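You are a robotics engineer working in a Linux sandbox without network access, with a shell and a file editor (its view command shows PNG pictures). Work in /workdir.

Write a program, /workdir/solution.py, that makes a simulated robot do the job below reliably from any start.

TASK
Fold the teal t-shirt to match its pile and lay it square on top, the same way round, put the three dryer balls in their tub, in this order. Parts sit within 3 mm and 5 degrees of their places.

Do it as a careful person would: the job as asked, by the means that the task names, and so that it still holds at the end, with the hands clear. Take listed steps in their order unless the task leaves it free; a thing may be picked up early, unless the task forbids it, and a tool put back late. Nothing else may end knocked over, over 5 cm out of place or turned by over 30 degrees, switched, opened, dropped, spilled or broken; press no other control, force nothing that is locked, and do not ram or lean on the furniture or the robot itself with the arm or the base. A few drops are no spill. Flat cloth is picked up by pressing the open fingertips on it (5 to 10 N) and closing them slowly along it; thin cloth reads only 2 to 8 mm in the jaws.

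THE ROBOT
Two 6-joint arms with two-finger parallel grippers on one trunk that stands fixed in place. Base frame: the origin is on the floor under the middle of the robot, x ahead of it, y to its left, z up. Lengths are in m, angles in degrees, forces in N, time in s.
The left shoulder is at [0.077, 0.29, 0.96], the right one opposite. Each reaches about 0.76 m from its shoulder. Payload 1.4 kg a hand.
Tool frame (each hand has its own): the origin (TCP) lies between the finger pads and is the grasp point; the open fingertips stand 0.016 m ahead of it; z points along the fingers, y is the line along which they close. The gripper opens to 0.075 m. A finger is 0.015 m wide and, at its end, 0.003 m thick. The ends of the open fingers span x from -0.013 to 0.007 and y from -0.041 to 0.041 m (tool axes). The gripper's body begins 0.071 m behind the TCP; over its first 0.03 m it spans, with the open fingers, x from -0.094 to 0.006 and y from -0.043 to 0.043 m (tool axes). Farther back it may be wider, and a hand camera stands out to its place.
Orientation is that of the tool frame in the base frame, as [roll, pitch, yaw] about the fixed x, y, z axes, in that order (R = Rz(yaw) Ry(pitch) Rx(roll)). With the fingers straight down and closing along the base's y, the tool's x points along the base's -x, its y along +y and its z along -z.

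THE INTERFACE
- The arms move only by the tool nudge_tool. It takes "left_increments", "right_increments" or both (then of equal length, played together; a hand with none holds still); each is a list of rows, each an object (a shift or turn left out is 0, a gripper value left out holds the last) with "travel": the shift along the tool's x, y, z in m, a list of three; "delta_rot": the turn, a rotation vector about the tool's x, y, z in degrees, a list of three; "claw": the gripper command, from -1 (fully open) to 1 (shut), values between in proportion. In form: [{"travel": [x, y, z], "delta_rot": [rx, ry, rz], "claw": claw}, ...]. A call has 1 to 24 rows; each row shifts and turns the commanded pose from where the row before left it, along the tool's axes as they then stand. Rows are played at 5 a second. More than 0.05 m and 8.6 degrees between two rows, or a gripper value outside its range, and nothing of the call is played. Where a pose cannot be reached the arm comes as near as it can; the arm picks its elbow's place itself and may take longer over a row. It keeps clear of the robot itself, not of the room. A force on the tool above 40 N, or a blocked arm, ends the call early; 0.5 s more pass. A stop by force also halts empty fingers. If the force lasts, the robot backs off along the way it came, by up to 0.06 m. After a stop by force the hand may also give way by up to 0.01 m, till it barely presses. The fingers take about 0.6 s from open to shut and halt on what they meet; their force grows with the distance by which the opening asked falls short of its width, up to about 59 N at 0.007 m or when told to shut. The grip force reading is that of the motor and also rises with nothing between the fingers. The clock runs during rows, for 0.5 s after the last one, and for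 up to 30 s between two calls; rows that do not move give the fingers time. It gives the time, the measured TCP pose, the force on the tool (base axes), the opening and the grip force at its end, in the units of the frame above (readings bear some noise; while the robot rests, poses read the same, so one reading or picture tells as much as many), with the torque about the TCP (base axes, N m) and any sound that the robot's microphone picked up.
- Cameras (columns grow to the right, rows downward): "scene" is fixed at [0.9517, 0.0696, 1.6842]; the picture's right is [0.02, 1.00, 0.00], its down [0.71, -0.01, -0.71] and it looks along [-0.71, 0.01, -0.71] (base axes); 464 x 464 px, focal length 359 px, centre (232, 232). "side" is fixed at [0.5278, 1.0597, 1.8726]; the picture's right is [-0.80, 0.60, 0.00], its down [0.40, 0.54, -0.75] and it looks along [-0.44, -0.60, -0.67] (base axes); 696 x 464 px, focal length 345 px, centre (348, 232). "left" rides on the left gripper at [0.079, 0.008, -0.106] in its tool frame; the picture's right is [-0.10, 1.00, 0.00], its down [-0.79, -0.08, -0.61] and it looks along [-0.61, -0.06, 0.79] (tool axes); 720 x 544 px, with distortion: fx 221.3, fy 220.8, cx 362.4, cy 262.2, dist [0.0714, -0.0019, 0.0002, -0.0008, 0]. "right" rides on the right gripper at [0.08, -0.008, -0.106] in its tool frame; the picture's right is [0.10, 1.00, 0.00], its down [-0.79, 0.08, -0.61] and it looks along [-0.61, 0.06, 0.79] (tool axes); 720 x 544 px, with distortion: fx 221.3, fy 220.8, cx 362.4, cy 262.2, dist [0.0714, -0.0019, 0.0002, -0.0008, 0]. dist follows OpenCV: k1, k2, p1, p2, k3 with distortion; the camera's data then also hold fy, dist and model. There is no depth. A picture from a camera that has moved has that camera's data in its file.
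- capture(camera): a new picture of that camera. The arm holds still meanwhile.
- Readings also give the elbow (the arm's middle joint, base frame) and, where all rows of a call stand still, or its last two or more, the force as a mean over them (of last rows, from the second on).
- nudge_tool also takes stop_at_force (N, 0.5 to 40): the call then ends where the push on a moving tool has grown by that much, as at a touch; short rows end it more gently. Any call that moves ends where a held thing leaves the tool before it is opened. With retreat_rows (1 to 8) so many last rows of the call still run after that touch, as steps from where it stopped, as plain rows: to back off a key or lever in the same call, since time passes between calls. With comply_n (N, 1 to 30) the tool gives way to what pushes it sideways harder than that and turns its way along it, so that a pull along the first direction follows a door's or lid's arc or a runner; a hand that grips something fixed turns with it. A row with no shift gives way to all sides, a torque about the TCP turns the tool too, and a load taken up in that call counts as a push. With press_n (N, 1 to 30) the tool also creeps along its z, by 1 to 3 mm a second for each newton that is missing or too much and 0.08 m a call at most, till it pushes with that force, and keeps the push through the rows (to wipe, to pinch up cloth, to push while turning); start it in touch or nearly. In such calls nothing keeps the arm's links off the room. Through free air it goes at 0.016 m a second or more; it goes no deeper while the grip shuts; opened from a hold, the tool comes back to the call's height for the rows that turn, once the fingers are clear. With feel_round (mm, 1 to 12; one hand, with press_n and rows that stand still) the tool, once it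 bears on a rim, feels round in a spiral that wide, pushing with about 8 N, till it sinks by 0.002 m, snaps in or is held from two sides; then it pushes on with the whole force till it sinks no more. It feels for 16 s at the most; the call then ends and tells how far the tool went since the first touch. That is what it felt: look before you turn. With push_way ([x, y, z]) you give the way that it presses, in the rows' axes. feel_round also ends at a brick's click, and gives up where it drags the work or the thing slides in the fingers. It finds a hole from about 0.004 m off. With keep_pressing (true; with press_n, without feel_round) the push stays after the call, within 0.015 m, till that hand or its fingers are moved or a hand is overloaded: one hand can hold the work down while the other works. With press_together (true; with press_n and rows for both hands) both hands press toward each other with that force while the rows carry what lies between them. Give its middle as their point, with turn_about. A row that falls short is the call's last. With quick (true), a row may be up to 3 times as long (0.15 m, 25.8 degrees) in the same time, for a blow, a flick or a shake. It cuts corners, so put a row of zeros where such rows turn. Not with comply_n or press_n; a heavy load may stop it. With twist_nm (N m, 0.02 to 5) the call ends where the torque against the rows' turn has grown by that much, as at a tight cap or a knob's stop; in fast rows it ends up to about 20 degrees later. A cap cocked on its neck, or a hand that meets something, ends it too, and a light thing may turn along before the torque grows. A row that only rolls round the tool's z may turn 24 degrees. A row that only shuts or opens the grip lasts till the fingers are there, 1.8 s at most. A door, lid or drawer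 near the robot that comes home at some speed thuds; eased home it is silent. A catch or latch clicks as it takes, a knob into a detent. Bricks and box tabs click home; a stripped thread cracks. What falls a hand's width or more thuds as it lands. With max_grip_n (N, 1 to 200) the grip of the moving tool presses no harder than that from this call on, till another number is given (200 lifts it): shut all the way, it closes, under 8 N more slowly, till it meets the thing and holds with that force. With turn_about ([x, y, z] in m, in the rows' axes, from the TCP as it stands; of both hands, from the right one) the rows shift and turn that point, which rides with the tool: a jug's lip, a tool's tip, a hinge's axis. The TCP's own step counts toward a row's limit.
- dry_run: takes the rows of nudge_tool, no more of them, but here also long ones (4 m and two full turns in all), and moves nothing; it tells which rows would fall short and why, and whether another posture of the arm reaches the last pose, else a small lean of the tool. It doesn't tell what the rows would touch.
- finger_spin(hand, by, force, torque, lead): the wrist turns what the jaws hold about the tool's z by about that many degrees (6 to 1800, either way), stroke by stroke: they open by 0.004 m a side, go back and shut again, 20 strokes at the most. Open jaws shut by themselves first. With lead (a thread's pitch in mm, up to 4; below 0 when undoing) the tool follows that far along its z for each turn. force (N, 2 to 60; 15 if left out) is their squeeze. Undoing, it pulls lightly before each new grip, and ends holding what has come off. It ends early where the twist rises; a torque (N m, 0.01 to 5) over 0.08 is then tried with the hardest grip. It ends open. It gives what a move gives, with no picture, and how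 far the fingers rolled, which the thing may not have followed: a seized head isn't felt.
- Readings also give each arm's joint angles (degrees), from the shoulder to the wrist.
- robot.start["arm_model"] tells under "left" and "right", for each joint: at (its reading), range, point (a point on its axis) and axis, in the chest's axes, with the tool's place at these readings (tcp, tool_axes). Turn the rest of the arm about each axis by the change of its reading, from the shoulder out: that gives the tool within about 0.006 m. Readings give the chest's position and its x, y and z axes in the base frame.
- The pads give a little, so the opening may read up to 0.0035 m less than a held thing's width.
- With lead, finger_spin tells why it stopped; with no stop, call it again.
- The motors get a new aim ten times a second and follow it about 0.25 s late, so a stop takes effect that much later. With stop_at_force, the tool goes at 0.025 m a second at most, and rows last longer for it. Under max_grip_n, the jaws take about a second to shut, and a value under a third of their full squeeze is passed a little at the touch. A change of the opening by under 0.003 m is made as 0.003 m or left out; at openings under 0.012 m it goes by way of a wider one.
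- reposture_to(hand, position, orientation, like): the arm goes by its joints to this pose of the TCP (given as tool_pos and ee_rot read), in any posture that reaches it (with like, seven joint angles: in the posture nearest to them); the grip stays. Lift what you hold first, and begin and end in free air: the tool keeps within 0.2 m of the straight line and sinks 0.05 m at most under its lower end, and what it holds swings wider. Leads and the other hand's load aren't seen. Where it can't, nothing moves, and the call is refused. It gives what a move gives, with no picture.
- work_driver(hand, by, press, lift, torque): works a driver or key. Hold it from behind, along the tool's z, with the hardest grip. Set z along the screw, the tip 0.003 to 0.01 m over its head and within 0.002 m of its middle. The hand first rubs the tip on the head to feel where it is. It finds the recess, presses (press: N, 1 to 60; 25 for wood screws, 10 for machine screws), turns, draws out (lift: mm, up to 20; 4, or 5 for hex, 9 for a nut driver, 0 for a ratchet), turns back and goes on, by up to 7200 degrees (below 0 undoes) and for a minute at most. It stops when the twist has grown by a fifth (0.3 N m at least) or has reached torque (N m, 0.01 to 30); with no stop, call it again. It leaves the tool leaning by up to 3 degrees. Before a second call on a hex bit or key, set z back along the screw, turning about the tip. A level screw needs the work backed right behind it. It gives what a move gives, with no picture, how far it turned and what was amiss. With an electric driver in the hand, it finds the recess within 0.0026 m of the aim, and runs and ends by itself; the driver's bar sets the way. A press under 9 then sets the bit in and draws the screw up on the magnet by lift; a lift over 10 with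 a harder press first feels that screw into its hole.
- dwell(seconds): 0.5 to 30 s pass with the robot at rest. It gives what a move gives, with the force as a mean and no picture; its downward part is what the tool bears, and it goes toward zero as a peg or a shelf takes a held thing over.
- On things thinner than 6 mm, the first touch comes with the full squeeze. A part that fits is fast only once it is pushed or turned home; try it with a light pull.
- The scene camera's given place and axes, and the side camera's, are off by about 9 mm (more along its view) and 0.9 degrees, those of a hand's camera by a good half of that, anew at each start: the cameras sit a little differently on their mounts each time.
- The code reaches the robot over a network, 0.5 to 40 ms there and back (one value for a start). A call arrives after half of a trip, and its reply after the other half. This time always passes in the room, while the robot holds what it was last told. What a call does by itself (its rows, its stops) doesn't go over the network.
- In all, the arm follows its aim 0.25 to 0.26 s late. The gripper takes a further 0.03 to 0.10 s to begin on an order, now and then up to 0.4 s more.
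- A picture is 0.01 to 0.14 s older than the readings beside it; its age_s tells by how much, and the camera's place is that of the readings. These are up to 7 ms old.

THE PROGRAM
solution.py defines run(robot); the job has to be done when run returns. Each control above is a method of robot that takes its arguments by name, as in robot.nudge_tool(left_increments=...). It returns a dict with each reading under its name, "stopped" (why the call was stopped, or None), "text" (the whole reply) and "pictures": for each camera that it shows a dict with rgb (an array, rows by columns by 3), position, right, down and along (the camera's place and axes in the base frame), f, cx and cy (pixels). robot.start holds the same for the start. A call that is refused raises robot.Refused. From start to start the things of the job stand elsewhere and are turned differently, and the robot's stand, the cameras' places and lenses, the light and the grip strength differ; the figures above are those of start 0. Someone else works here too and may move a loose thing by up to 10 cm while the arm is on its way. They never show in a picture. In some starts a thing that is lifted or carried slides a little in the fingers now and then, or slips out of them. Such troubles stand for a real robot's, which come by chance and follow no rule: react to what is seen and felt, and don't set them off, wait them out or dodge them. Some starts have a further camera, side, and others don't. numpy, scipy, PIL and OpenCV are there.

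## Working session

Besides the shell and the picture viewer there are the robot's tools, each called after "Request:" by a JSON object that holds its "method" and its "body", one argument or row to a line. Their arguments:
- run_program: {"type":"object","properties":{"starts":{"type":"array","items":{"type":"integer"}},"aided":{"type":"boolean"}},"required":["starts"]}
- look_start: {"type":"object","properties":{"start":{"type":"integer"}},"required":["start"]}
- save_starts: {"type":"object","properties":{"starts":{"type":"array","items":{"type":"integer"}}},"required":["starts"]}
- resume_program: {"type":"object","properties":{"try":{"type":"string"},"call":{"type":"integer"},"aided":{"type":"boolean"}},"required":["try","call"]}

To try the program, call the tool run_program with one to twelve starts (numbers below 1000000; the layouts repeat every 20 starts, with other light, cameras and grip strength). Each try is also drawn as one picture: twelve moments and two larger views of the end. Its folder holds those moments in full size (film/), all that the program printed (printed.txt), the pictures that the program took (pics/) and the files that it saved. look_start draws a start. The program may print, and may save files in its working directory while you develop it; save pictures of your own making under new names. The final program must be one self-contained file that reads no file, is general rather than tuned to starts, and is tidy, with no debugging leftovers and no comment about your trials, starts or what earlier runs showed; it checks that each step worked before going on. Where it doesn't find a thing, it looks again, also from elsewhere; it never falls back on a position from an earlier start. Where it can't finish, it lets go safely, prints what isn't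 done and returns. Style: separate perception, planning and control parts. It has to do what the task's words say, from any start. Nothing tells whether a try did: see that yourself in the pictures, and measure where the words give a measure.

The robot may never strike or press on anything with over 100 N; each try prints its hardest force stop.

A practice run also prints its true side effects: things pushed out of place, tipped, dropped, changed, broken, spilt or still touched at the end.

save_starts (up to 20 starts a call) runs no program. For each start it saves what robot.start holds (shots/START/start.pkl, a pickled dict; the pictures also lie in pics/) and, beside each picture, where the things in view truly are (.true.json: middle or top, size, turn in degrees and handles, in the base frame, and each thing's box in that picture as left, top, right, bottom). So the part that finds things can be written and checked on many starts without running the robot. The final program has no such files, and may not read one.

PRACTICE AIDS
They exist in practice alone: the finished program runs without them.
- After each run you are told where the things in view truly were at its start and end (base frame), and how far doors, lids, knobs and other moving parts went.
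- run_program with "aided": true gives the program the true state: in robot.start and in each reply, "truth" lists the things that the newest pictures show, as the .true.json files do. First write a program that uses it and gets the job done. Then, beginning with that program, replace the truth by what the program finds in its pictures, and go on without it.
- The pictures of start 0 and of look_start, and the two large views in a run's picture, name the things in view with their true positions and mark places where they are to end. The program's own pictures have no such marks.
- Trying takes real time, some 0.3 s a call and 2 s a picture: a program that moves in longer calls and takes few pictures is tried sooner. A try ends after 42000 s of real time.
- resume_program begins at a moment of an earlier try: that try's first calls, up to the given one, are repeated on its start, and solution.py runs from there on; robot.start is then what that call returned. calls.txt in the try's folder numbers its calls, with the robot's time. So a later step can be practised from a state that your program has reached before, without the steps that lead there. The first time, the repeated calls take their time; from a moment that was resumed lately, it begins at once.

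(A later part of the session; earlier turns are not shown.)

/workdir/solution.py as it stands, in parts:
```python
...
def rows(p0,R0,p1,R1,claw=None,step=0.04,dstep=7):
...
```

Request:
{"method": "run_program", "body": {
  "starts": [0],
  "aided": true
}}

```text
start 0: the program ran to its end; ended at 22 s after 16 calls; force stops 0; side effects: wash tee is still touched; picture: runs/003_start0/film.png
truly, at the start (base frame, m): teal t-shirt middle [0.421, 0.2, 0.775], its own corners (two of the hem, then the upper outer ends) [[0.502, 0.195, 0.742], [0.426, 0.177, 0.741], [0.404, 0.298, 0.741], [0.482, 0.127, 0.743]], the middle of its top edge [0.33, 0.253, 0.741], 17% lying open; dryer ball middle [0.55, -0.11, 0.773], turned -90.0 degrees; dryer ball middle [0.535, -0.19, 0.773], turned -50.0 degrees; dryer ball middle [0.47, -0.13, 0.773], turned -10.0 degrees; folded teal t-shirt middle [0.414, -0.381, 0.771], turned -84.0 degrees; folded teal t-shirt middle [0.428, -0.383, 0.75], turned -86.0 degrees
truly, at the end (base frame, m): teal t-shirt middle [0.497, 0.198, 1.315], its own corners (two of the hem, then the upper outer ends) [[0.562, 0.211, 1.235], [0.496, 0.161, 1.313], [0.498, 0.256, 1.217], [0.57, 0.186, 1.176]], the middle of its top edge [0.466, 0.239, 1.208], 11% lying open; dryer ball middle [0.55, -0.11, 0.773], turned -90.0 degrees; dryer ball middle [0.535, -0.19, 0.773], turned -50.0 degrees; dryer ball middle [0.47, -0.13, 0.773], turned -10.0 degrees; folded teal t-shirt middle [0.414, -0.381, 0.771], turned -84.0 degrees; folded teal t-shirt middle [0.428, -0.383, 0.75], turned -86.0 degrees
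d teal t-shirt', 'centre': [0.428, -0.383, 0.75], 'size': [0.215, 0.244, 0.021], 'yaw': -86.0, 'tilt': 0, 'foot_top_z': [0.738, 0.762]}]
3.199476718902588 None [{'name': 'teal t-shirt', 'centre': [0.496, 0.199, 1.314], 'corners': [[0.487, 0.268, 1.22], [0.409, 0.202, 1.369], [0.479, 0.105, 1.199], [0.582, 0.225, 1.262]], 'top_z': 1.427, 'own_corners': [[0.558, 0.212, 1.233], [0.494, 0.161, 1.313], [0.495, 0.256, 1.217], [0.56, 0.191, 1.173]], 'lies_open': 0.11, 'neck': [0.462, 0.24, 1.209]}, {'name': 'dryer ball', 'centre': [0.55, -0.11, 0.773], 'size': [0.049, 0.049, 0.048], 'yaw': -90.0, 'tilt': 0, 'foot_top_z': [0.749, 0.797]}, {'name': 'dryer ball', 'centre': [0.535, -0.19, 0.773], 'size': [0.049, 0.049, 0.048], 'yaw': -50.0, 'tilt': 0, 'foot_top_z': [0.749, 0.797]}, {'name': 'dryer ball', 'centre': [0.47, -0.13, 0.773], 'size': [0.049, 0.049, 0.048], 'yaw': -10.0, 'tilt': 0, 'foot_top_z': [0.749, 0.797]}, {'name': 'folded teal t-shirt', 'centre': [0.414, -0.381, 0.771], 'size': [0.215, 0.244, 0.021], 'yaw': -84.0, 'tilt': 0, 'foot_top_z': [0.761, 0.781]}, {'name': 'folded teal t-shirt', 'centre': [0.428, -0.383, 0.75], 'size': [0.215, 0.244, 0.021], 'yaw': -86.0, 'tilt': 0, 'foot_top_z': [0.738, 0.762]}]
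2.791591167449951 None [{'name': 'teal t-shirt', 'centre': [0.496, 0.199, 1.314], 'corners': [[0.489, 0.269, 1.22], [0.409, 0.202, 1.369], [0.481, 0.106, 1.198], [0.582, 0.226, 1.263]], 'top_z': 1.427, 'own_corners': [[0.559, 0.213, 1.234], [0.496, 0.161, 1.313], [0.497, 0.257, 1.217], [0.558, 0.196, 1.174]], 'lies_open': 0.11, 'neck': [0.463, 0.24, 1.208]}, {'name': 'dryer ball', 'centre': [0.55, -0.11, 0.773], 'size': [0.049, 0.049, 0.048], 'yaw': -90.0, 'tilt': 0, 'foot_top_z': [0.749, 0.797]}, {'name': 'dryer ball', 'centre': [0.535, -0.19, 0.773], 'size': [0.049, 0.049, 0.048], 'yaw': -50.0, 'tilt': 0, 'foot_top_z': [0.749, 0.797]}, {'name': 'dryer ball', 'centre': [0.47, -0.13, 0.773], 'size': [0.049, 0.049, 0.048], 'yaw': -10.0, 'tilt': 0, 'foot_top_z': [0.749, 0.797]}, {'name': 'folded teal t-shirt', 'centre': [0.414, -0.381, 0.771], 'size': [0.215, 0.244, 0.021], 'yaw': -84.0, 'tilt': 0, 'foot_top_z': [0.761, 0.781]}, {'name': 'folded teal t-shirt', 'centre': [0.428, -0.383, 0.75], 'size': [0.215, 0.244, 0.021], 'yaw': -86.0, 'tilt': 0, 'foot_top_z': [0.738, 0.762]}]
dwell 134.58860301971436 21.6
left hand would fall short: row 1 (row 1: the arm is stretched; short by 0.465 m and 0.0 degrees; no clear posture reaches the last pose from here)
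```

```bash
cd /workdir; ls -R runs/003_start0 | head -60; cut -c1-330 runs/003_start0/printed.txt; cat runs/003_start0/calls.txt | cut -c1-200
```

```text
runs/003_start0:
calls.txt
film
film.png
pics
printed.txt
solution.py

runs/003_start0/film:
00_0s.png
01_0s.png
02_10s.png
03_10s.png
04_11s.png
05_11s.png
06_16s.png
07_16s.png
08_22s.png
09_22s.png
10_22s.png
11_22s.png

runs/003_start0/pics:
000_left.json
000_left.png
000_right.json
000_right.png
000_scene.json
000_scene.png
000_side.json
000_side.png
008_scene.json
008_scene.png
011_scene.json
011_scene.png
012_side.json
012_side.png
013_left.json
013_left.png
014_right.json
014_right.png
017_side.json
017_side.png
/workdir/runs/003_start0 ['.link', 'solution.py', 'printed.txt', 'pics'] True 3.13.15 (main, Aug  5 2026, 12:25:43) [GCC 15.3.0] 2
['Refused', 'start']
real 3.6 t 1.4 [0.42 0.2  0.95] [0.4206, 0.1993, 0.9516] [179.8, 0.5, -179.8] [-13.4, 1.7, -4.3] 0.075 None []
t: 1.4
left_tool_pos: [0.4206, 0.1993, 0.9516]
left_ee_rot: [179.8, 0.5, -179.8]
left_force: [-13.4, 1.7, -4.3]
left_moment: [0.01, -0.11, 0.08]
left_gripper_width: 0.075
left_finger_force: 0.0
left_joint angles: [14.1, 32.9, 0.0, 68.5, 78.2, 90.3, 14.3]
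left_elbow: [0.218, 0.2601, 1.1823]
right_tool_pos: [0.2537, -0.4767, 0.985]
right_ee_rot: [-178.9, 0.1, -179.9]
right_force: [0.1, 0.5, -0.9]
right_moment: [0.01, 0.02, 0.02]
right_gripper_width: 0.075
right_finger_force: 0.1
right_joint angles: [-36.2, 4.6, 0.0, 98.7, 76.0, 90.8, -36.2]
right_elbow: [0.0931, -0.3241, 1.2231]
left joints allow a turn about the tool's z of: [130.0, -100.0]
chest position: [0.0, 0.0001, 0.9598]
chest axes: [[1.0, 0.0, 0.0], [0.0, 1.0, 0.0], [0.0, 0.0, 1.0]]
dict_keys(['stopped', 'text', 't', 'left_tool_pos', 'left_ee_rot', 'left_force', 'left_moment', 'left_gripper_width', 'left_finger_force', 'left_joint angles', 'left_elbow', 'right_tool_pos', 'right_ee_rot', 'right_force', 'right_moment', 'right_gripper_width', 'right_finger_force', 'right_joint angles', 'right_elbow', "left joi
real 1.8 t 2.1 [0.42 0.2  0.95] [0.4216, 0.1987, 0.9518] [179.8, 0.7, -179.8] [-3.5, 0.5, -1.7] 0.075 None []
real 1.7 t 2.9 [0.42 0.2  0.95] [0.4216, 0.1987, 0.9518] [179.8, 0.7, -179.8] [-4.0, 0.2, -1.2] 0.075 None []
real 16.5 t 4.2 [0.42 0.2  0.8 ] [0.422, 0.1976, 0.8055] [179.8, 0.7, -180.0] [2.4, -0.3, 3.2] 0.075 None []
real 142.9 t 9.7 [0.42 0.2  0.8 ] [0.421, 0.1988, 0.8029] [179.9, 0.2, -180.0] [1.0, 0.3, 0.7] 0.0088 None []
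real 44.1 t 11.1 [0.42 0.2  0.96] [0.418, 0.1993, 0.9564] [179.7, -0.6, -179.8] [-10.0, 1.4, -5.5] 0.0088 None []
1.9564573764801025 taken dict_keys(['stopped', 'text', 'taken', 'truth', 'pictures'])
real 83.8 t 14.3 [0.45 0.2  1.2 ] [0.451, 0.1999, 1.1925] [161.4, 88.0, 161.2] [-1.9, 0.4, -3.2] 0.0088 None []
real 49.0 t 15.9 [0.45 0.2  1.4 ] [0.4515, 0.1973, 1.3924] [163.8, 88.5, 163.6] [-4.1, 3.1, -12.8] 0.0088 None []
1.7641968727111816 None [{'name': 'teal t-shirt', 'centre': [0.496, 0.198, 1.314], 'corners': [[0.5, 0.27, 1.277], [0.409, 0.202, 1.369], [0.486, 0.104, 1.185], [0.584, 0.185, 1.183]], 'top_z': 1.427, 'own_corners': [[0.556, 0.211, 1.232], [0.494, 0.161, 1.313], [0.493, 0.256, 1.216], [0.569, 0.18, 1.174]], 'lies_open': 0.11, 'n
2.139600992202759 None [{'name': 'teal t-shirt', 'centre': [0.496, 0.198, 1.314], 'corners': [[0.5, 0.27, 1.277], [0.409, 0.202, 1.369], [0.49, 0.105, 1.196], [0.582, 0.222, 1.26]], 'top_z': 1.427, 'own_corners': [[0.557, 0.211, 1.232], [0.494, 0.161, 1.313], [0.494, 0.256, 1.216], [0.565, 0.185, 1.173]], 'lies_open': 0.11, 'nec
3.199476718902588 None [{'name': 'teal t-shirt', 'centre': [0.496, 0.199, 1.314], 'corners': [[0.487, 0.268, 1.22], [0.409, 0.202, 1.369], [0.479, 0.105, 1.199], [0.582, 0.225, 1.262]], 'top_z': 1.427, 'own_corners': [[0.558, 0.212, 1.233], [0.494, 0.161, 1.313], [0.495, 0.256, 1.217], [0.56, 0.191, 1.173]], 'lies_open': 0.11, '
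2.791591167449951 None [{'name': 'teal t-shirt', 'centre': [0.496, 0.199, 1.314], 'corners': [[0.489, 0.269, 1.22], [0.409, 0.202, 1.369], [0.481, 0.106, 1.198], [0.582, 0.226, 1.263]], 'top_z': 1.427, 'own_corners': [[0.559, 0.213, 1.234], [0.496, 0.161, 1.313], [0.497, 0.257, 1.217], [0.558, 0.196, 1.174]], 'lies_open': 0.11, 
dwell 134.58860301971436 21.6
left hand would fall short: row 1 (row 1: the arm is stretched; short by 0.465 m and 0.0 degrees; no clear posture reaches the last pose from here)
1 1.4 s nudge_tool
2 2.1 s nudge_tool
3 2.9 s nudge_tool
4 4.2 s nudge_tool
5 9.7 s nudge_tool
6 11.1 s nudge_tool
7 11.1 s capture
8 14.3 s nudge_tool
9 15.9 s nudge_tool
10 15.9 s capture
11 16.0 s capture
12 16.0 s capture
13 16.1 s capture
14 21.6 s dwell
15 21.6 s capture
16 21.7 s dry_run
```

View /workdir/runs/003_start0/film.png

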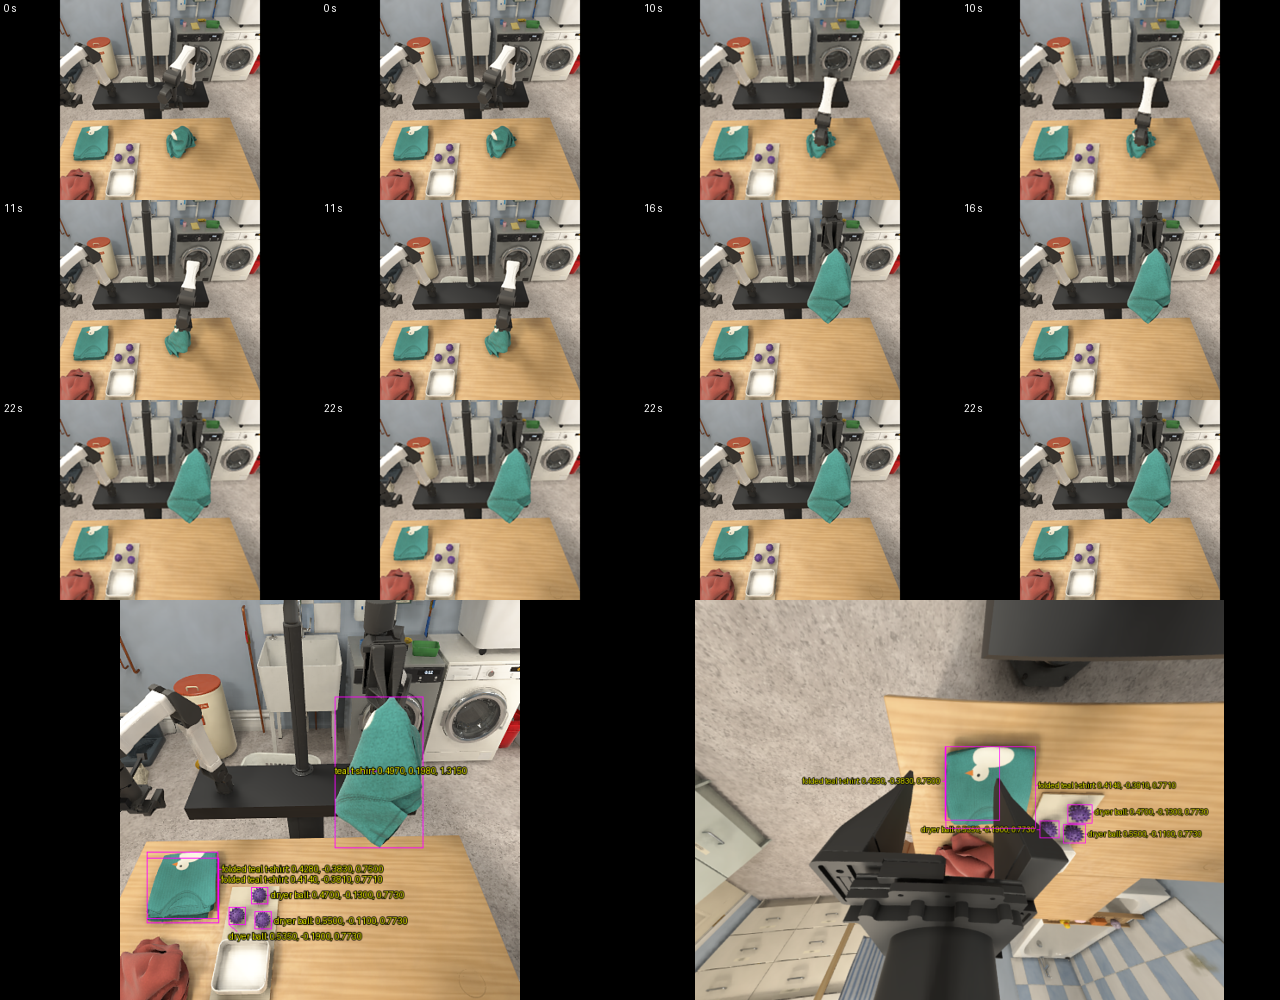

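Request:
{"method": "save_starts", "body": {
  "starts": [20,21,22,23,24,25,26,27,28,29,30,31,32,33,34,35,36,37,38,39]
}}

```text
shots/20: start.pkl, pics/000_scene.true.json, pics/000_right.true.json, pics/000_left.true.json, pics/000_side.true.json
shots/21: start.pkl, pics/000_scene.true.json, pics/000_right.true.json, pics/000_left.true.json, pics/000_side.true.json
shots/22: start.pkl, pics/000_scene.true.json, pics/000_right.true.json, pics/000_left.true.json, pics/000_side.true.json
shots/23: start.pkl, pics/000_scene.true.json, pics/000_right.true.json, pics/000_left.true.json, pics/000_side.true.json
shots/24: start.pkl, pics/000_scene.true.json, pics/000_right.true.json, pics/000_left.true.json, pics/000_side.true.json
shots/25: start.pkl, pics/000_scene.true.json, pics/000_right.true.json, pics/000_left.true.json, pics/000_side.true.json
shots/26: start.pkl, pics/000_scene.true.json, pics/000_right.true.json, pics/000_left.true.json, pics/000_side.true.json
shots/27: start.pkl, pics/000_scene.true.json, pics/000_right.true.json, pics/000_left.true.json, pics/000_side.true.json
shots/28: start.pkl, pics/000_scene.true.json, pics/000_right.true.json, pics/000_left.true.json, pics/000_side.true.json
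shots/29: start.pkl, pics/000_scene.true.json, pics/000_right.true.json, pics/000_left.true.json, pics/000_side.true.json
shots/30: start.pkl, pics/000_scene.true.json, pics/000_right.true.json, pics/000_left.true.json, pics/000_side.true.json
shots/31: start.pkl, pics/000_scene.true.json, pics/000_right.true.json, pics/000_left.true.json, pics/000_side.true.json
shots/32: start.pkl, pics/000_scene.true.json, pics/000_right.true.json, pics/000_left.true.json, pics/000_side.true.json
shots/33: start.pkl, pics/000_scene.true.json, pics/000_right.true.json, pics/000_left.true.json, pics/000_side.true.json
shots/34: start.pkl, pics/000_scene.true.json, pics/000_right.true.json, pics/000_left.true.json, pics/000_side.true.json
shots/35: start.pkl, pics/000_scene.true.json, pics/000_right.true.json, pics/000_left.true.json, pics/000_side.true.json
shots/36: start.pkl, pics/000_scene.true.json, pics/000_right.true.json, pics/000_left.true.json, pics/000_side.true.json
shots/37: start.pkl, pics/000_scene.true.json, pics/000_right.true.json, pics/000_left.true.json, pics/000_side.true.json
shots/38: start.pkl, pics/000_scene.true.json, pics/000_right.true.json, pics/000_left.true.json, pics/000_side.true.json
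shots/39: start.pkl, pics/000_scene.true.json, pics/000_right.true.json, pics/000_left.true.json, pics/000_side.true.json
```

```bash
cd /workdir
python3 - <<'E'
import pickle,json,numpy as np,cv2
def proj(c,P):
    R=np.array([c['right'],c['down'],c['along']]); q=(np.array(P)-c['position'])@R.T
    x=q[:,:2]/q[:,2:]
    if 'dist' in c:
        k=c['dist']; r2=(x**2).sum(1,keepdims=True); x=x*(1+k[0]*r2+k[1]*r2**2)
    return x*[c['f'],c.get('fy',c['f'])]+[c['cx'],c['cy']]
for i in range(0,40):
    d=pickle.load(open(f'shots/{i}/start.pkl','rb'))
    s=f"{i} "
    for cam,c in d['pictures'].items():
        T=[t for t in json.load(open(f'shots/{i}/pics/000_{cam}.true.json'))['things'] if t['name']=='dryer ball' and 'box' in t]
        if not T: s+=f'{cam}:none '; continue
        e=np.array([[(t['box'][0]+t['box'][2])/2,(t['box'][1]+t['box'][3])/2] for t in T])-proj(c,[t['centre'] for t in T])
        s+=f"{cam}:{np.round(e.mean(0),0)} "+(f"{np.round(c['position'],1)} f{c['f']:.0f} " if cam in('scene','side') else '')
    print(s)
E
python3 -c "
import importlib
for m in 'numba torch sklearn skimage matplotlib jax cffi'.split():
    try: importlib.import_module(m); print(m,'yes')
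    except Exception as e: print(m,'no')"
```

```text
0 scene:[ 6. -1.] [1.  0.1 1.7] f359 right:[-4. -6.] left:[-6. -0.] side:[-2. -3.] [0.5 1.1 1.9] f345 
1 scene:[3. 2.] [ 0.6 -1.   2. ] f387 right:[11. -3.] left:[-10.  14.] side:[ 4. -4.] [0.9 0.1 1.8] f329 
2 scene:[-2. -2.] [ 0.5 -0.3  2.1] f298 right:[-10.  -3.] left:[ 3. -1.] side:[-0.  3.] [0.5 0.5 2.1] f398 
3 scene:[5. 8.] [ 0.5 -0.2  2.1] f292 right:[-5. -7.] left:[-17.   0.] side:[-1. -2.] [1.3 0.2 1.8] f542 
4 scene:[1. 1.] [ 0.6 -0.8  1.7] f292 right:[ 7. -6.] left:[-24.  17.] side:[3. 1.] [0.8 0.8 1.7] f356 
5 scene:[1. 2.] [0.1 1.1 2.1] f246 right:[-3.  4.] left:[ 4. -7.] side:[ 2. -1.] [ 0.1 -0.7  2.1] f361 
6 scene:[ 7. -2.] [ 0.7 -0.4  1.8] f351 right:[ 4. -7.] left:[3. 8.] side:[-1.  5.] [-1.3 -1.3  2. ] f452 
7 scene:[3. 7.] [ 0.6 -0.7  2.3] f454 right:[-2. -8.] left:[-9. -0.] side:[ 2. -0.] [0.8 0.9 2.3] f496 
8 scene:[ 5. -1.] [1.  0.6 2.2] f388 right:[ 5. -0.] left:[10.  4.] side:[-6.  1.] [-0.9 -1.4  1.8] f418 
9 scene:[-5. -5.] [ 0.7 -0.   2. ] f286 right:[-25.  10.] left:[ 20. -14.] side:[ 3. -1.] [ 0.3 -1.   2.2] f510 
10 scene:[ 1. -1.] [ 0.6 -0.7  1.7] f328 right:[1. 5.] left:[-2. -7.] side:[4. 2.] [0.9 0.4 1.7] f424 
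11 scene:[ 2. -2.] [ 0.3 -1.   1.8] f237 right:[-5. -8.] left:[-9. -5.] side:[-2. -1.] [1.  0.5 1.7] f411 
12 scene:[ 5. -1.] [ 0.6 -0.6  2.3] f428 right:[ -3. -10.] left:[  5. -10.] side:[-3. -1.] [0.7 0.4 2. ] f361 
13 scene:[-3.  3.] [ 1.  -0.1  1.6] f367 right:[-7.  9.] left:[-4. -5.] side:[-8. -1.] [ 0.3 -1.   1.6] f362 
14 scene:[ 6. -3.] [ 0.3 -0.7  2. ] f262 right:[-4.  0.] left:[4. 1.] side:[1. 4.] [ 0.8 -0.4  2.2] f402 
15 scene:[5. 4.] [ 0.4 -1.   1.6] f248 right:[-14.  -5.] left:[-15.   2.] side:[ 1. -1.] [0.7 0.5 2. ] f406 
16 scene:[-2.  3.] [ 0.1 -1.4  1.1] f245 right:[-7. -2.] left:[ -9. -24.] side:[1. 1.] [ 0.2 -0.9  1.9] f352 
17 scene:[7. 2.] [ 0.4 -0.7  1.9] f283 right:[-7. -7.] left:[-7.  7.] side:[ 1. -0.] [0.8 0.2 1.9] f336 
18 scene:[2. 6.] [ 0.6 -0.5  1.9] f342 right:[14. -4.] left:[-5. -8.] side:[4. 2.] [ 1.  -0.1  2.2] f391 
19 scene:[-2. -5.] [ 0.3 -0.9  1.8] f248 right:[ -3. -10.] left:[-4. 11.] side:[2. 1.] [0.8 0.6 1.8] f391 
20 scene:[ -1. -12.] [1.  0.  1.6] f368 right:[ 1. -7.] left:[-6. -4.] side:[-2. -0.] [ 0.8 -1.5  2. ] f637 
21 scene:[2. 3.] [ 1.  -0.   1.6] f367 right:[ 9. -2.] left:[-5. 10.] side:[1. 1.] [ 0.5 -0.4  2. ] f326 
22 scene:[3. 5.] [ 0.6 -0.8  1.6] f300 right:[-8. -4.] left:[ 4. -4.] side:[1. 0.] [ 0.5 -0.2  2.1] f283 
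23 scene:[-6. -0.] [0.9 0.1 1.7] f356 right:[-3.  1.] left:[-6.  4.] side:[-0.  5.] [ 0.4 -0.8  2.3] f494 
24 scene:[ 4. -5.] [ 0.5 -0.5  2. ] f334 right:[18. -6.] left:[-25.   9.] side:[-5. -2.] [ 0.3 -1.   2.3] f508 
25 scene:[-7.  7.] [0.9 0.2 1.8] f348 right:[-1. -1.] left:[11. -1.] side:[3. 3.] [-1.2 -1.3  2. ] f446 
26 scene:[-4. -0.] [ 0.3 -0.9  2.3] f349 right:[  7. -12.] left:[8. 7.] side:[-0.  1.] [ 0.9 -0.   1.7] f333 
27 scene:[-3. -6.] [ 0.6 -0.7  1.7] f323 right:[ -1. -17.] left:[-13.   0.] side:[ 1. -1.] [0.6 0.8 1.9] f356 
28 scene:[-5. -0.] [ 0.5 -0.3  2.1] f301 right:[ 5. -3.] left:[ 9. -0.] side:[ 6. -2.] [0.6 0.5 2.1] f399 
29 scene:[ 2. -0.] [ 0.4 -0.2  2.2] f272 right:[-13.   7.] left:[ 23. -13.] side:[5. 2.] [0.5 0.7 2.2] f403 
30 scene:[6. 0.] [ 1.  -0.2  1.6] f380 right:[-1.  6.] left:[ -8. -13.] side:[-8.  6.] [ 0.9 -0.9  1.8] f637 
31 scene:[ 2. -1.] [ 0.5 -0.5  2. ] f329 right:[ -6. -11.] left:[ 4. -0.] side:[ 1. -5.] [-0.3  1.4  2. ] f382 
32 scene:[ 5. -4.] [1.1 0.7 2. ] f363 right:[-5. -9.] left:[  4. -12.] side:[ 3. -3.] [1.  0.1 1.6] f393 
33 scene:[-5. -3.] [ 0.4 -0.4  2.1] f322 right:[-5. 13.] left:[-2.  0.] side:[1. 6.] [ 0.3 -0.9  2.3] f509 
34 scene:[-7. -0.] [ 0.5 -0.6  1.9] f329 right:[3. 2.] left:[-7.  1.] side:[1. 2.] [ 0.3 -1.3  1.9] f490 
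35 scene:[4. 1.] [ 0.2 -0.9  1.8] f236 right:[-15.   1.] left:[-12.  -2.] side:[ 1. -2.] [0.8 0.5 1.8] f418 
36 scene:[ 4. -3.] [1.  0.3 1.7] f318 right:[-4. -3.] left:[  2. -23.] side:[-0. -0.] [ 0.6 -0.8  1.7] f461 
37 scene:[3. 2.] [1.2 0.3 1.9] f473 right:[-0. -7.] left:[-0.  5.] side:[ 2. -0.] [0.8 0.9 1.7] f350 
38 scene:[-1. -2.] [0.7 0.1 2. ] f275 right:[14. -3.] left:[-6. -8.] side:[-2.  1.] [ 0.7 -0.5  2.3] f408 
39 scene:[-1. -5.] [ 0.6 -0.4  1.9] f334 right:[ -3. -13.] left:[-8. 11.] side:[ 0. -3.] [0.5 1.  1.9] f348 
numba no
torch no
sklearn no
skimage no
matplotlib no
jax no
cffi no
```

```bash
cd /workdir; cat > tools/dev.py <<'E'
import numpy as np, time, os, pickle, cv2
from scipy.spatial.transform import Rotation as Rot
HANDS=('left','right')
SH={'left':np.array([0.06,0.3,0.96]),'right':np.array([0.06,-0.3,0.96])}
def unit(v): v=np.asarray(v,float); return v/np.linalg.norm(v)
def frame(z,y):
    z=unit(z); y=unit(np.asarray(y,float)-z*np.dot(y,z)); return Rot.from_matrix(np.column_stack([np.cross(y,z),y,z]))
DOWN=frame([0,0,-1],[0,1,0])
def Rz(a): return Rot.from_euler('z',a,degrees=True)
def Ry(a): return Rot.from_euler('y',a,degrees=True)
def Rx(a): return Rot.from_euler('x',a,degrees=True)
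def tool(heading=0,pitch=0,roll=0):
    "lean forward by pitch toward heading, then roll about own z (positive = ccw seen from above when down)"
    return Rz(heading)*Ry(-pitch)*Rz(roll)*DOWN
def ik(h,p,R):
    "returns joints (yaw, shoulder, elbow, wristpitch, wristyaw, roll), slack(m), margin(deg)"
    M=R.as_matrix(); w=np.asarray(p)-0.1666*M[:,2]-0.0434*M[:,0]-SH[h]
    yaw=np.arctan2(w[1],w[0]); r=np.array([np.cos(yaw),np.sin(yaw),0]); s=np.array([-r[1],r[0],0])
    z=M[:,2]; side=np.arcsin(z@s); u=unit(z-s*(z@s))
    pit=np.arctan2(u@r,u[2])%(2*np.pi)
    a=np.hypot(w[0],w[1])-0.02-0.074*(u@r); b=w[2]-0.074*u[2]
    d=np.hypot(a,b); L1,L2=0.264,0.252
    slack=L1+L2-d
    el=np.arccos(np.clip((d*d-L1*L1-L2*L2)/(2*L1*L2),-1,1))
    sh=np.arctan2(a,b)-np.arctan2(L2*np.sin(el),L1+L2*np.cos(el))
    x0=np.cross(s,u); y0=np.cross(z,x0)
    roll=np.arctan2(M[:,0]@y0,M[:,0]@x0)
    q=np.degrees([yaw,sh,el,pit-sh-el,side,roll])
    margin=min(88-abs(q[3]),88-abs(q[4]),118-abs(q[5]),q[1]+88,118-q[1],175-q[2])
    return q,slack,margin
def ok(h,p,R,s=0.008,m=1):
    q,sl,ma=ik(h,p,R); return sl>s and ma>m
def bearing(h,p): return np.degrees(np.arctan2(p[1]-SH[h][1],p[0]-SH[h][0]))
def claw_for(w): return float(np.clip(1-2*w/0.075,-1,1))
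class Timeout(Exception): pass
class Bot:
    def __init__(s,robot,deadline=None,verbose=True):
        s.robot=robot; s.r=robot.start; s.log=[]; s.t0=time.time(); s.deadline=deadline; s.verbose=verbose
        s.cmd={h:s.pose(h) for h in HANDS}; s.truth=robot.start.get('truth'); s.n=0
        s.tag=os.path.basename(os.getcwd()); s.start=int(s.tag.split('start')[1].split('_')[0]) if 'start' in s.tag else -1
    def pose(s,h): return np.array(s.r[h+'_tool_pos']),Rot.from_euler('xyz',s.r[h+'_ee_rot'],degrees=True)
    def save(s): pickle.dump(s.log,open('log.pkl','wb'))
    def call(s,name,note='',**k):
        if s.deadline and time.time()>s.deadline: raise Timeout()
        t=time.time(); r=getattr(s.robot,name)(**k); s.n+=1
        e={a:b for a,b in r.items() if a!='pictures'}; e.update(name=name,note=note,args=k,real=time.time()-t,n=s.n,wall=time.time())
        if name=='capture':
            c=r['pictures'][k['camera']]; e['cam']={a:b for a,b in c.items() if a!='rgb'}; e['read']={a:b for a,b in s.r.items() if a not in('pictures','text','truth')}
            os.makedirs('my',exist_ok=True); e['file']=f"my/{s.n:03d}_{k['camera']}_{note}.jpg"; cv2.imwrite(e['file'],c['rgb'][:,:,::-1],[cv2.IMWRITE_JPEG_QUALITY,97])
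        if r.get('truth'): s.truth=r['truth']
        if 'left_tool_pos' in r: s.r=r
        s.log.append(e); s.save()
        return r
    def look(s,cam,note=''): return s.call('capture',note,camera=cam)['pictures'][cam]
    def shirt(s):
        T=[t for t in s.truth if t['name']=='teal t-shirt']; return T[0] if T else None
    def path(s,h,wps,step,dstep):
        p,R=s.cmd[h]; out=[]
        for w in wps:
            p1=p if w[0] is None else np.array(w[0],float); R1=R if w[1] is None else w[1]; rv=(R.inv()*R1).as_rotvec()
            n=int(max(1,np.ceil(np.linalg.norm(p1-p)/step-1e-6),np.ceil(np.degrees(np.linalg.norm(rv))/dstep-1e-6)))
            for i in range(1,n+1): out.append((p+(p1-p)*i/n,R*Rot.from_rotvec(rv*i/n),w[2] if len(w)>2 else None))
            p,R=p1,R1
        return out
    def move(s,note='',step=0.049,dstep=8.5,left=None,right=None,**k):
        P={h:s.path(h,w,step,dstep) for h,w in(('left',left),('right',right)) if w}
        n=max(len(v) for v in P.values())
        for v in P.values(): v+= [(v[-1][0],v[-1][1],None)]*(n-len(v))
        if step>0.05 or dstep>8.6: k['quick']=True
        for i in range(0,n,24):
            a={}
            for h,v in P.items():
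                p,R=s.cmd[h]; rows=[]
                for p1,R1,c in v[i:i+24]:
                    d={'travel':R.inv().apply(p1-p).tolist(),'delta_rot':np.degrees((R.inv()*R1).as_rotvec()).tolist()}
                    if c is not None: d['claw']=float(c)
                    rows.append(d); p,R=p1,R1
                a[h+'_increments']=rows; s.cmd[h]=(p,R)
            r=s.call('nudge_tool',note,**a,**k)
            s.log[-1]['cmd']={h:(s.cmd[h][0],s.cmd[h][1].as_rotvec()) for h in HANDS}
            if s.verbose:
                extra=[l for l in r['text'].split('\n') if not l.startswith(('t:','left_','right_','chest','left joints','right joints'))]
                print(f"{s.n} {note} t={r['t']} real={s.log[-1]['real']:.0f} rows={min(24,n-i)}",*[f"{h[0]}:{r[h+'_tool_pos']} e={np.round((s.pose(h)[0]-s.cmd[h][0])*1000).astype(int)} a={np.degrees((s.pose(h)[1].inv()*s.cmd[h][1]).magnitude()):.1f} F={r[h+'_force']} w={r[h+'_gripper_width']}" for h in P],r['stopped'] or '',*extra,flush=True)
            if r['stopped'] or 'press_n' in k:
                for h in P: s.cmd[h]=s.pose(h)
            if r['stopped']: break
        return r
E
python3 - <<'E'
import sys; sys.path.insert(0,'/workdir/tools')
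from dev import *
d=pickle.load(open('/workdir/shots/0/start.pkl','rb'))
for h in HANDS:
    print(ik(h,d[h+'_tool_pos'],Rot.from_euler('xyz',d[h+'_ee_rot'],degrees=True)),d[h+'_joint angles'])
print('min pitch for table reach, right hand, roll 0')
for x in (0.28,0.35,0.42,0.5,0.58,0.66,0.74):
    s=''
    for y in np.arange(-0.3,0.45,0.05):
        p=[x,y,0.755]; b=bearing('right',p)
        g=[a for a in range(0,80,5) if ok('right',p,tool(b,a))]
        s+=f"{g[0] if g else -1:4d}"
    print(x,s)
print('max z')
for r in (0.2,0.3,0.35,0.4,0.45,0.5,0.55,0.6):
    print(r,[ (a,max([round(float(z),2) for z in np.arange(0.8,1.8,0.01) if ok('left',[0.06+r,0.3,z],tool(0,a))] or [0])) for a in (0,15,30,45,60,75,90,105,120)])
E
```

```text
(array([-29.50086994,  13.0852097 ,  74.69081308,  92.0125258 ,
         0.23513498, -29.60069786]), np.float64(0.10571903479927153), np.float64(-4.012525801039104)) [29.4, 13.2, 0.0, 88.4, 78.2, 90.2, 29.6]
(array([-36.23346017,   4.48469934,  84.95892069,  89.82404835,
        -0.8268775 , -36.33778478]), np.float64(0.13535367390957231), np.float64(-1.824048354051655)) [-36.2, 4.6, 0.0, 98.7, 76.0, 90.8, -36.2]
min pitch for table reach, right hand, roll 0
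0.28    0   0   0   0   0   0   0   0   0   5  15  30  40  55  75
0.35    0   0   0   0   0   0   0   0   5  15  25  35  45  60  -1
0.42    0   0   0   0   0   0   0   5  15  25  35  45  60  -1  -1
0.5    0   0   0   0   0  10  15  20  30  35  45  60  -1  -1  -1
0.58   10  10  15  15  20  25  30  35  45  55  65  -1  -1  -1  -1
0.66   30  30  30  35  40  45  50  55  65  -1  -1  -1  -1  -1  -1
0.74   50  50  55  55  60  70  -1  -1  -1  -1  -1  -1  -1  -1  -1
max z
0.2 [(0, 0.96), (15, 1.01), (30, 1.07), (45, 1.14), (60, 1.23), (75, 1.33), (90, 1.42), (105, 1.48), (120, 1.54)]
0.3 [(0, 0.96), (15, 1.03), (30, 1.1), (45, 1.18), (60, 1.27), (75, 1.35), (90, 1.42), (105, 1.48), (120, 1.54)]
0.35 [(0, 0.94), (15, 1.02), (30, 1.1), (45, 1.19), (60, 1.27), (75, 1.35), (90, 1.41), (105, 1.48), (120, 1.54)]
0.4 [(0, 0.9), (15, 1.0), (30, 1.09), (45, 1.18), (60, 1.27), (75, 1.33), (90, 1.4), (105, 1.46), (120, 1.52)]
0.45 [(0, 0.84), (15, 0.97), (30, 1.07), (45, 1.17), (60, 1.24), (75, 1.31), (90, 1.38), (105, 1.45), (120, 1.5)]
0.5 [(0, 0), (15, 0.92), (30, 1.04), (45, 1.13), (60, 1.21), (75, 1.29), (90, 1.36), (105, 1.43), (120, 1.48)]
0.55 [(0, 0), (15, 0), (30, 0.97), (45, 1.08), (60, 1.17), (75, 1.25), (90, 1.33), (105, 1.39), (120, 1.45)]
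0.6 [(0, 0), (15, 0), (30, 0.83), (45, 1.01), (60, 1.12), (75, 1.21), (90, 1.29), (105, 1.36), (120, 1.41)]
```

```bash
cd /workdir; sed -i 's/q=np.degrees(\[yaw,sh,el,pit-sh-el,side,roll\])/q=np.degrees([yaw,sh,el+0.24,pit-sh-el-0.24,side,roll])/' tools/dev.py
python3 - <<'E'
import sys; sys.path.insert(0,'/workdir/tools')
from dev import *
print('max z')
for r in (0.1,0.2,0.3,0.4,0.5,0.6):
    print(r,[ (a,max([round(float(z),2) for z in np.arange(0.8,1.8,0.01) if ok('left',[0.06+r,0.3,z],tool(0,a))] or [0])) for a in (-30,-15,0,15,30,45,60,75,90,105,120)])
E
cat > solution.py <<'E'
import sys; sys.path.insert(0,'/workdir/tools')
from dev import *
DEADLINE=__DL__
def corners(b): return np.array(b.shirt()['own_corners'])
def report(b,note):
    for cam in ('side','scene','right'): b.look(cam,note)
    s=b.shirt(); print('   TRUTH',note,s and {k:s[k] for k in('centre','own_corners','neck','lies_open','top_z')},flush=True)
def calib(b):
    V=[([0.30,0.25,1.16],tool(0,30),[0.30,-0.25,1.16],tool(0,30)),
       ([0.42,0.10,1.10],tool(-30,25),[0.42,-0.42,1.10],tool(10,25)),
       ([0.45,0.35,0.92],tool(0,0),[0.33,-0.15,0.92],tool(0,0)),
       ([0.33,0.05,0.92],tool(0,0,-60),[0.36,-0.35,0.92],tool(0,0,45)),
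       ([0.60,0.10,0.95],tool(-20,40),[0.55,-0.3,0.95],tool(0,25))]
    for i,(pl,Rl,pr,Rr) in enumerate(V):
        b.move(f'cal{i}',0.12,20,left=[(pl,Rl),(None,None)],right=[(pr,Rr),(None,None)])
        for h in HANDS: b.look(h,f'cal{i}')
    b.move('totouch',0.12,20,left=[([0.4,0.45,0.9],DOWN),([0.4,0.45,0.785],DOWN)],right=[([0.4,-0.15,0.92],DOWN),([0.32,-0.1,0.9],DOWN),([0.32,-0.1,0.785],DOWN)])
    for z in (0.77,0.76,0.755,0.75,0.745,0.74):
        b.move(f'z{z}',left=[([0.4,0.45,z],DOWN)]+[(None,None)]*2,right=[([0.32,-0.1,z],DOWN)]+[(None,None)]*2)
    for h in HANDS: b.look(h,'touch')
    b.look('scene','touch'); b.look('side','touch')
    b.move('up',left=[([0.4,0.45,0.93],DOWN)],right=[([0.32,-0.1,0.92],DOWN)])
def pinch(b,h,p,R,mode):
    p=np.array([p[0],p[1],0.756])
    w=0.05
    b.move('above',0.12,20,**{h:[(p+[0,0,0.10],R,claw_for(w))]}); b.look(h,'above')
    if mode==0:
        b.move('down',**{h:[(p+[0,0,0.008],R)]})
        b.move('press',press_n=7,**{h:[(None,None)]*3+[(None,None,claw_for(x)) for x in(0.04,0.03,0.02,0.01,0)]})
    elif mode==1:
        b.move('down',**{h:[(p+[0,0,0.02],R),(p-[0,0,0.008],R),(None,None)]})
        b.move('shut',**{h:[(None,None,1)]})
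    else:
        b.move('down',**{h:[(p+[0,0,0.02],R),(p-[0,0,0.008],R),(None,None)]+[(p-[0,0,0.008+0.0002*i],R,claw_for(x)) for i,x in enumerate((0.04,0.03,0.02,0.01,0,0),1)]})
    b.look(h,'pinched')
def lift(b):
    p=b.cmd['left'][0]
    b.move('lift',0.09,16,left=[([p[0],p[1],0.9],None),([0.42,0.2,1.15],tool(-15,40)),([0.42,0.10,1.43],tool(-29,100))])
    report(b,'hang')
def lay(b):
    b.move('lay',0.06,10,left=[([0.42,0.10,1.33],tool(-29,75)),([0.42,0.3,1.08],tool(0,30)),([0.42,0.5,0.85],tool(29,0)),([0.42,0.54,0.79],tool(29,0))])
def main(b):
    mode=b.start%3
    calib(b)
    s=b.shirt(); c=np.array(s['centre'])
    b.move('overheap',0.12,20,left=[([c[0],c[1],0.93],DOWN)],right=[([0.30,-0.08,1.16],tool(42,32))])
    b.move('heap',left=[([c[0],c[1],s['top_z']-0.035],DOWN)])
    b.move('shut',left=[(None,None,1)])
    for k in range(3):
        lift(b); lay(b)
        b.move('open',left=[(None,None,-0.3)])
        b.move('rise',0.12,20,left=[([0.42,0.54,0.9],None),([0.30,0.3,1.16],tool(0,30))])
        report(b,f'laid{k}'); b.look('left',f'laid{k}')
        s=b.shirt(); C=np.vstack([s['own_corners'],s['corners']]); tip=C[np.argmin(C[:,1])]
        d=unit((np.array(s['centre'])-tip)*[1,1,0])
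        b.move('to',0.12,20,left=[([tip[0],tip[1],0.95],DOWN)])
        pinch(b,'left',tip+0.02*d,DOWN,mode)
    lift(b)
def run(robot):
    b=Bot(robot,DEADLINE)
    print('wall',time.strftime('%X'))
    try: main(b)
    except Timeout: print('timeout')
    print('wall',time.strftime('%X'))
E
sed -i "s/__DL__/$(( $(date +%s) + 2700 ))/" solution.py
(for i in $(seq 1 30); do sleep 60; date; top -b -n1 | head -12 | tail -10 | cut -c1-90; done > /tmp/top.txt 2>&1 &)
```

```text
max z
0.1 [(-30, 0.95), (-15, 0.97), (0, 0.99), (15, 1.03), (30, 1.07), (45, 1.13), (60, 0), (75, 0), (90, 0), (105, 0), (120, 0)]
0.2 [(-30, 0.93), (-15, 0.98), (0, 1.02), (15, 1.08), (30, 1.14), (45, 1.21), (60, 1.28), (75, 1.36), (90, 1.42), (105, 1.48), (120, 1.54)]
0.3 [(-30, 0.86), (-15, 0.94), (0, 1.01), (15, 1.08), (30, 1.15), (45, 1.23), (60, 1.3), (75, 1.36), (90, 1.42), (105, 1.48), (120, 1.54)]
0.4 [(-30, 0), (-15, 0.84), (0, 0.96), (15, 1.05), (30, 1.13), (45, 1.2), (60, 1.27), (75, 1.33), (90, 1.4), (105, 1.46), (120, 1.52)]
0.5 [(-30, 0), (-15, 0), (0, 0), (15, 0.93), (30, 1.04), (45, 1.13), (60, 1.21), (75, 1.29), (90, 1.36), (105, 1.43), (120, 1.48)]
0.6 [(-30, 0), (-15, 0), (0, 0), (15, 0), (30, 0.83), (45, 1.01), (60, 1.12), (75, 1.21), (90, 1.29), (105, 1.36), (120, 1.41)]
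```

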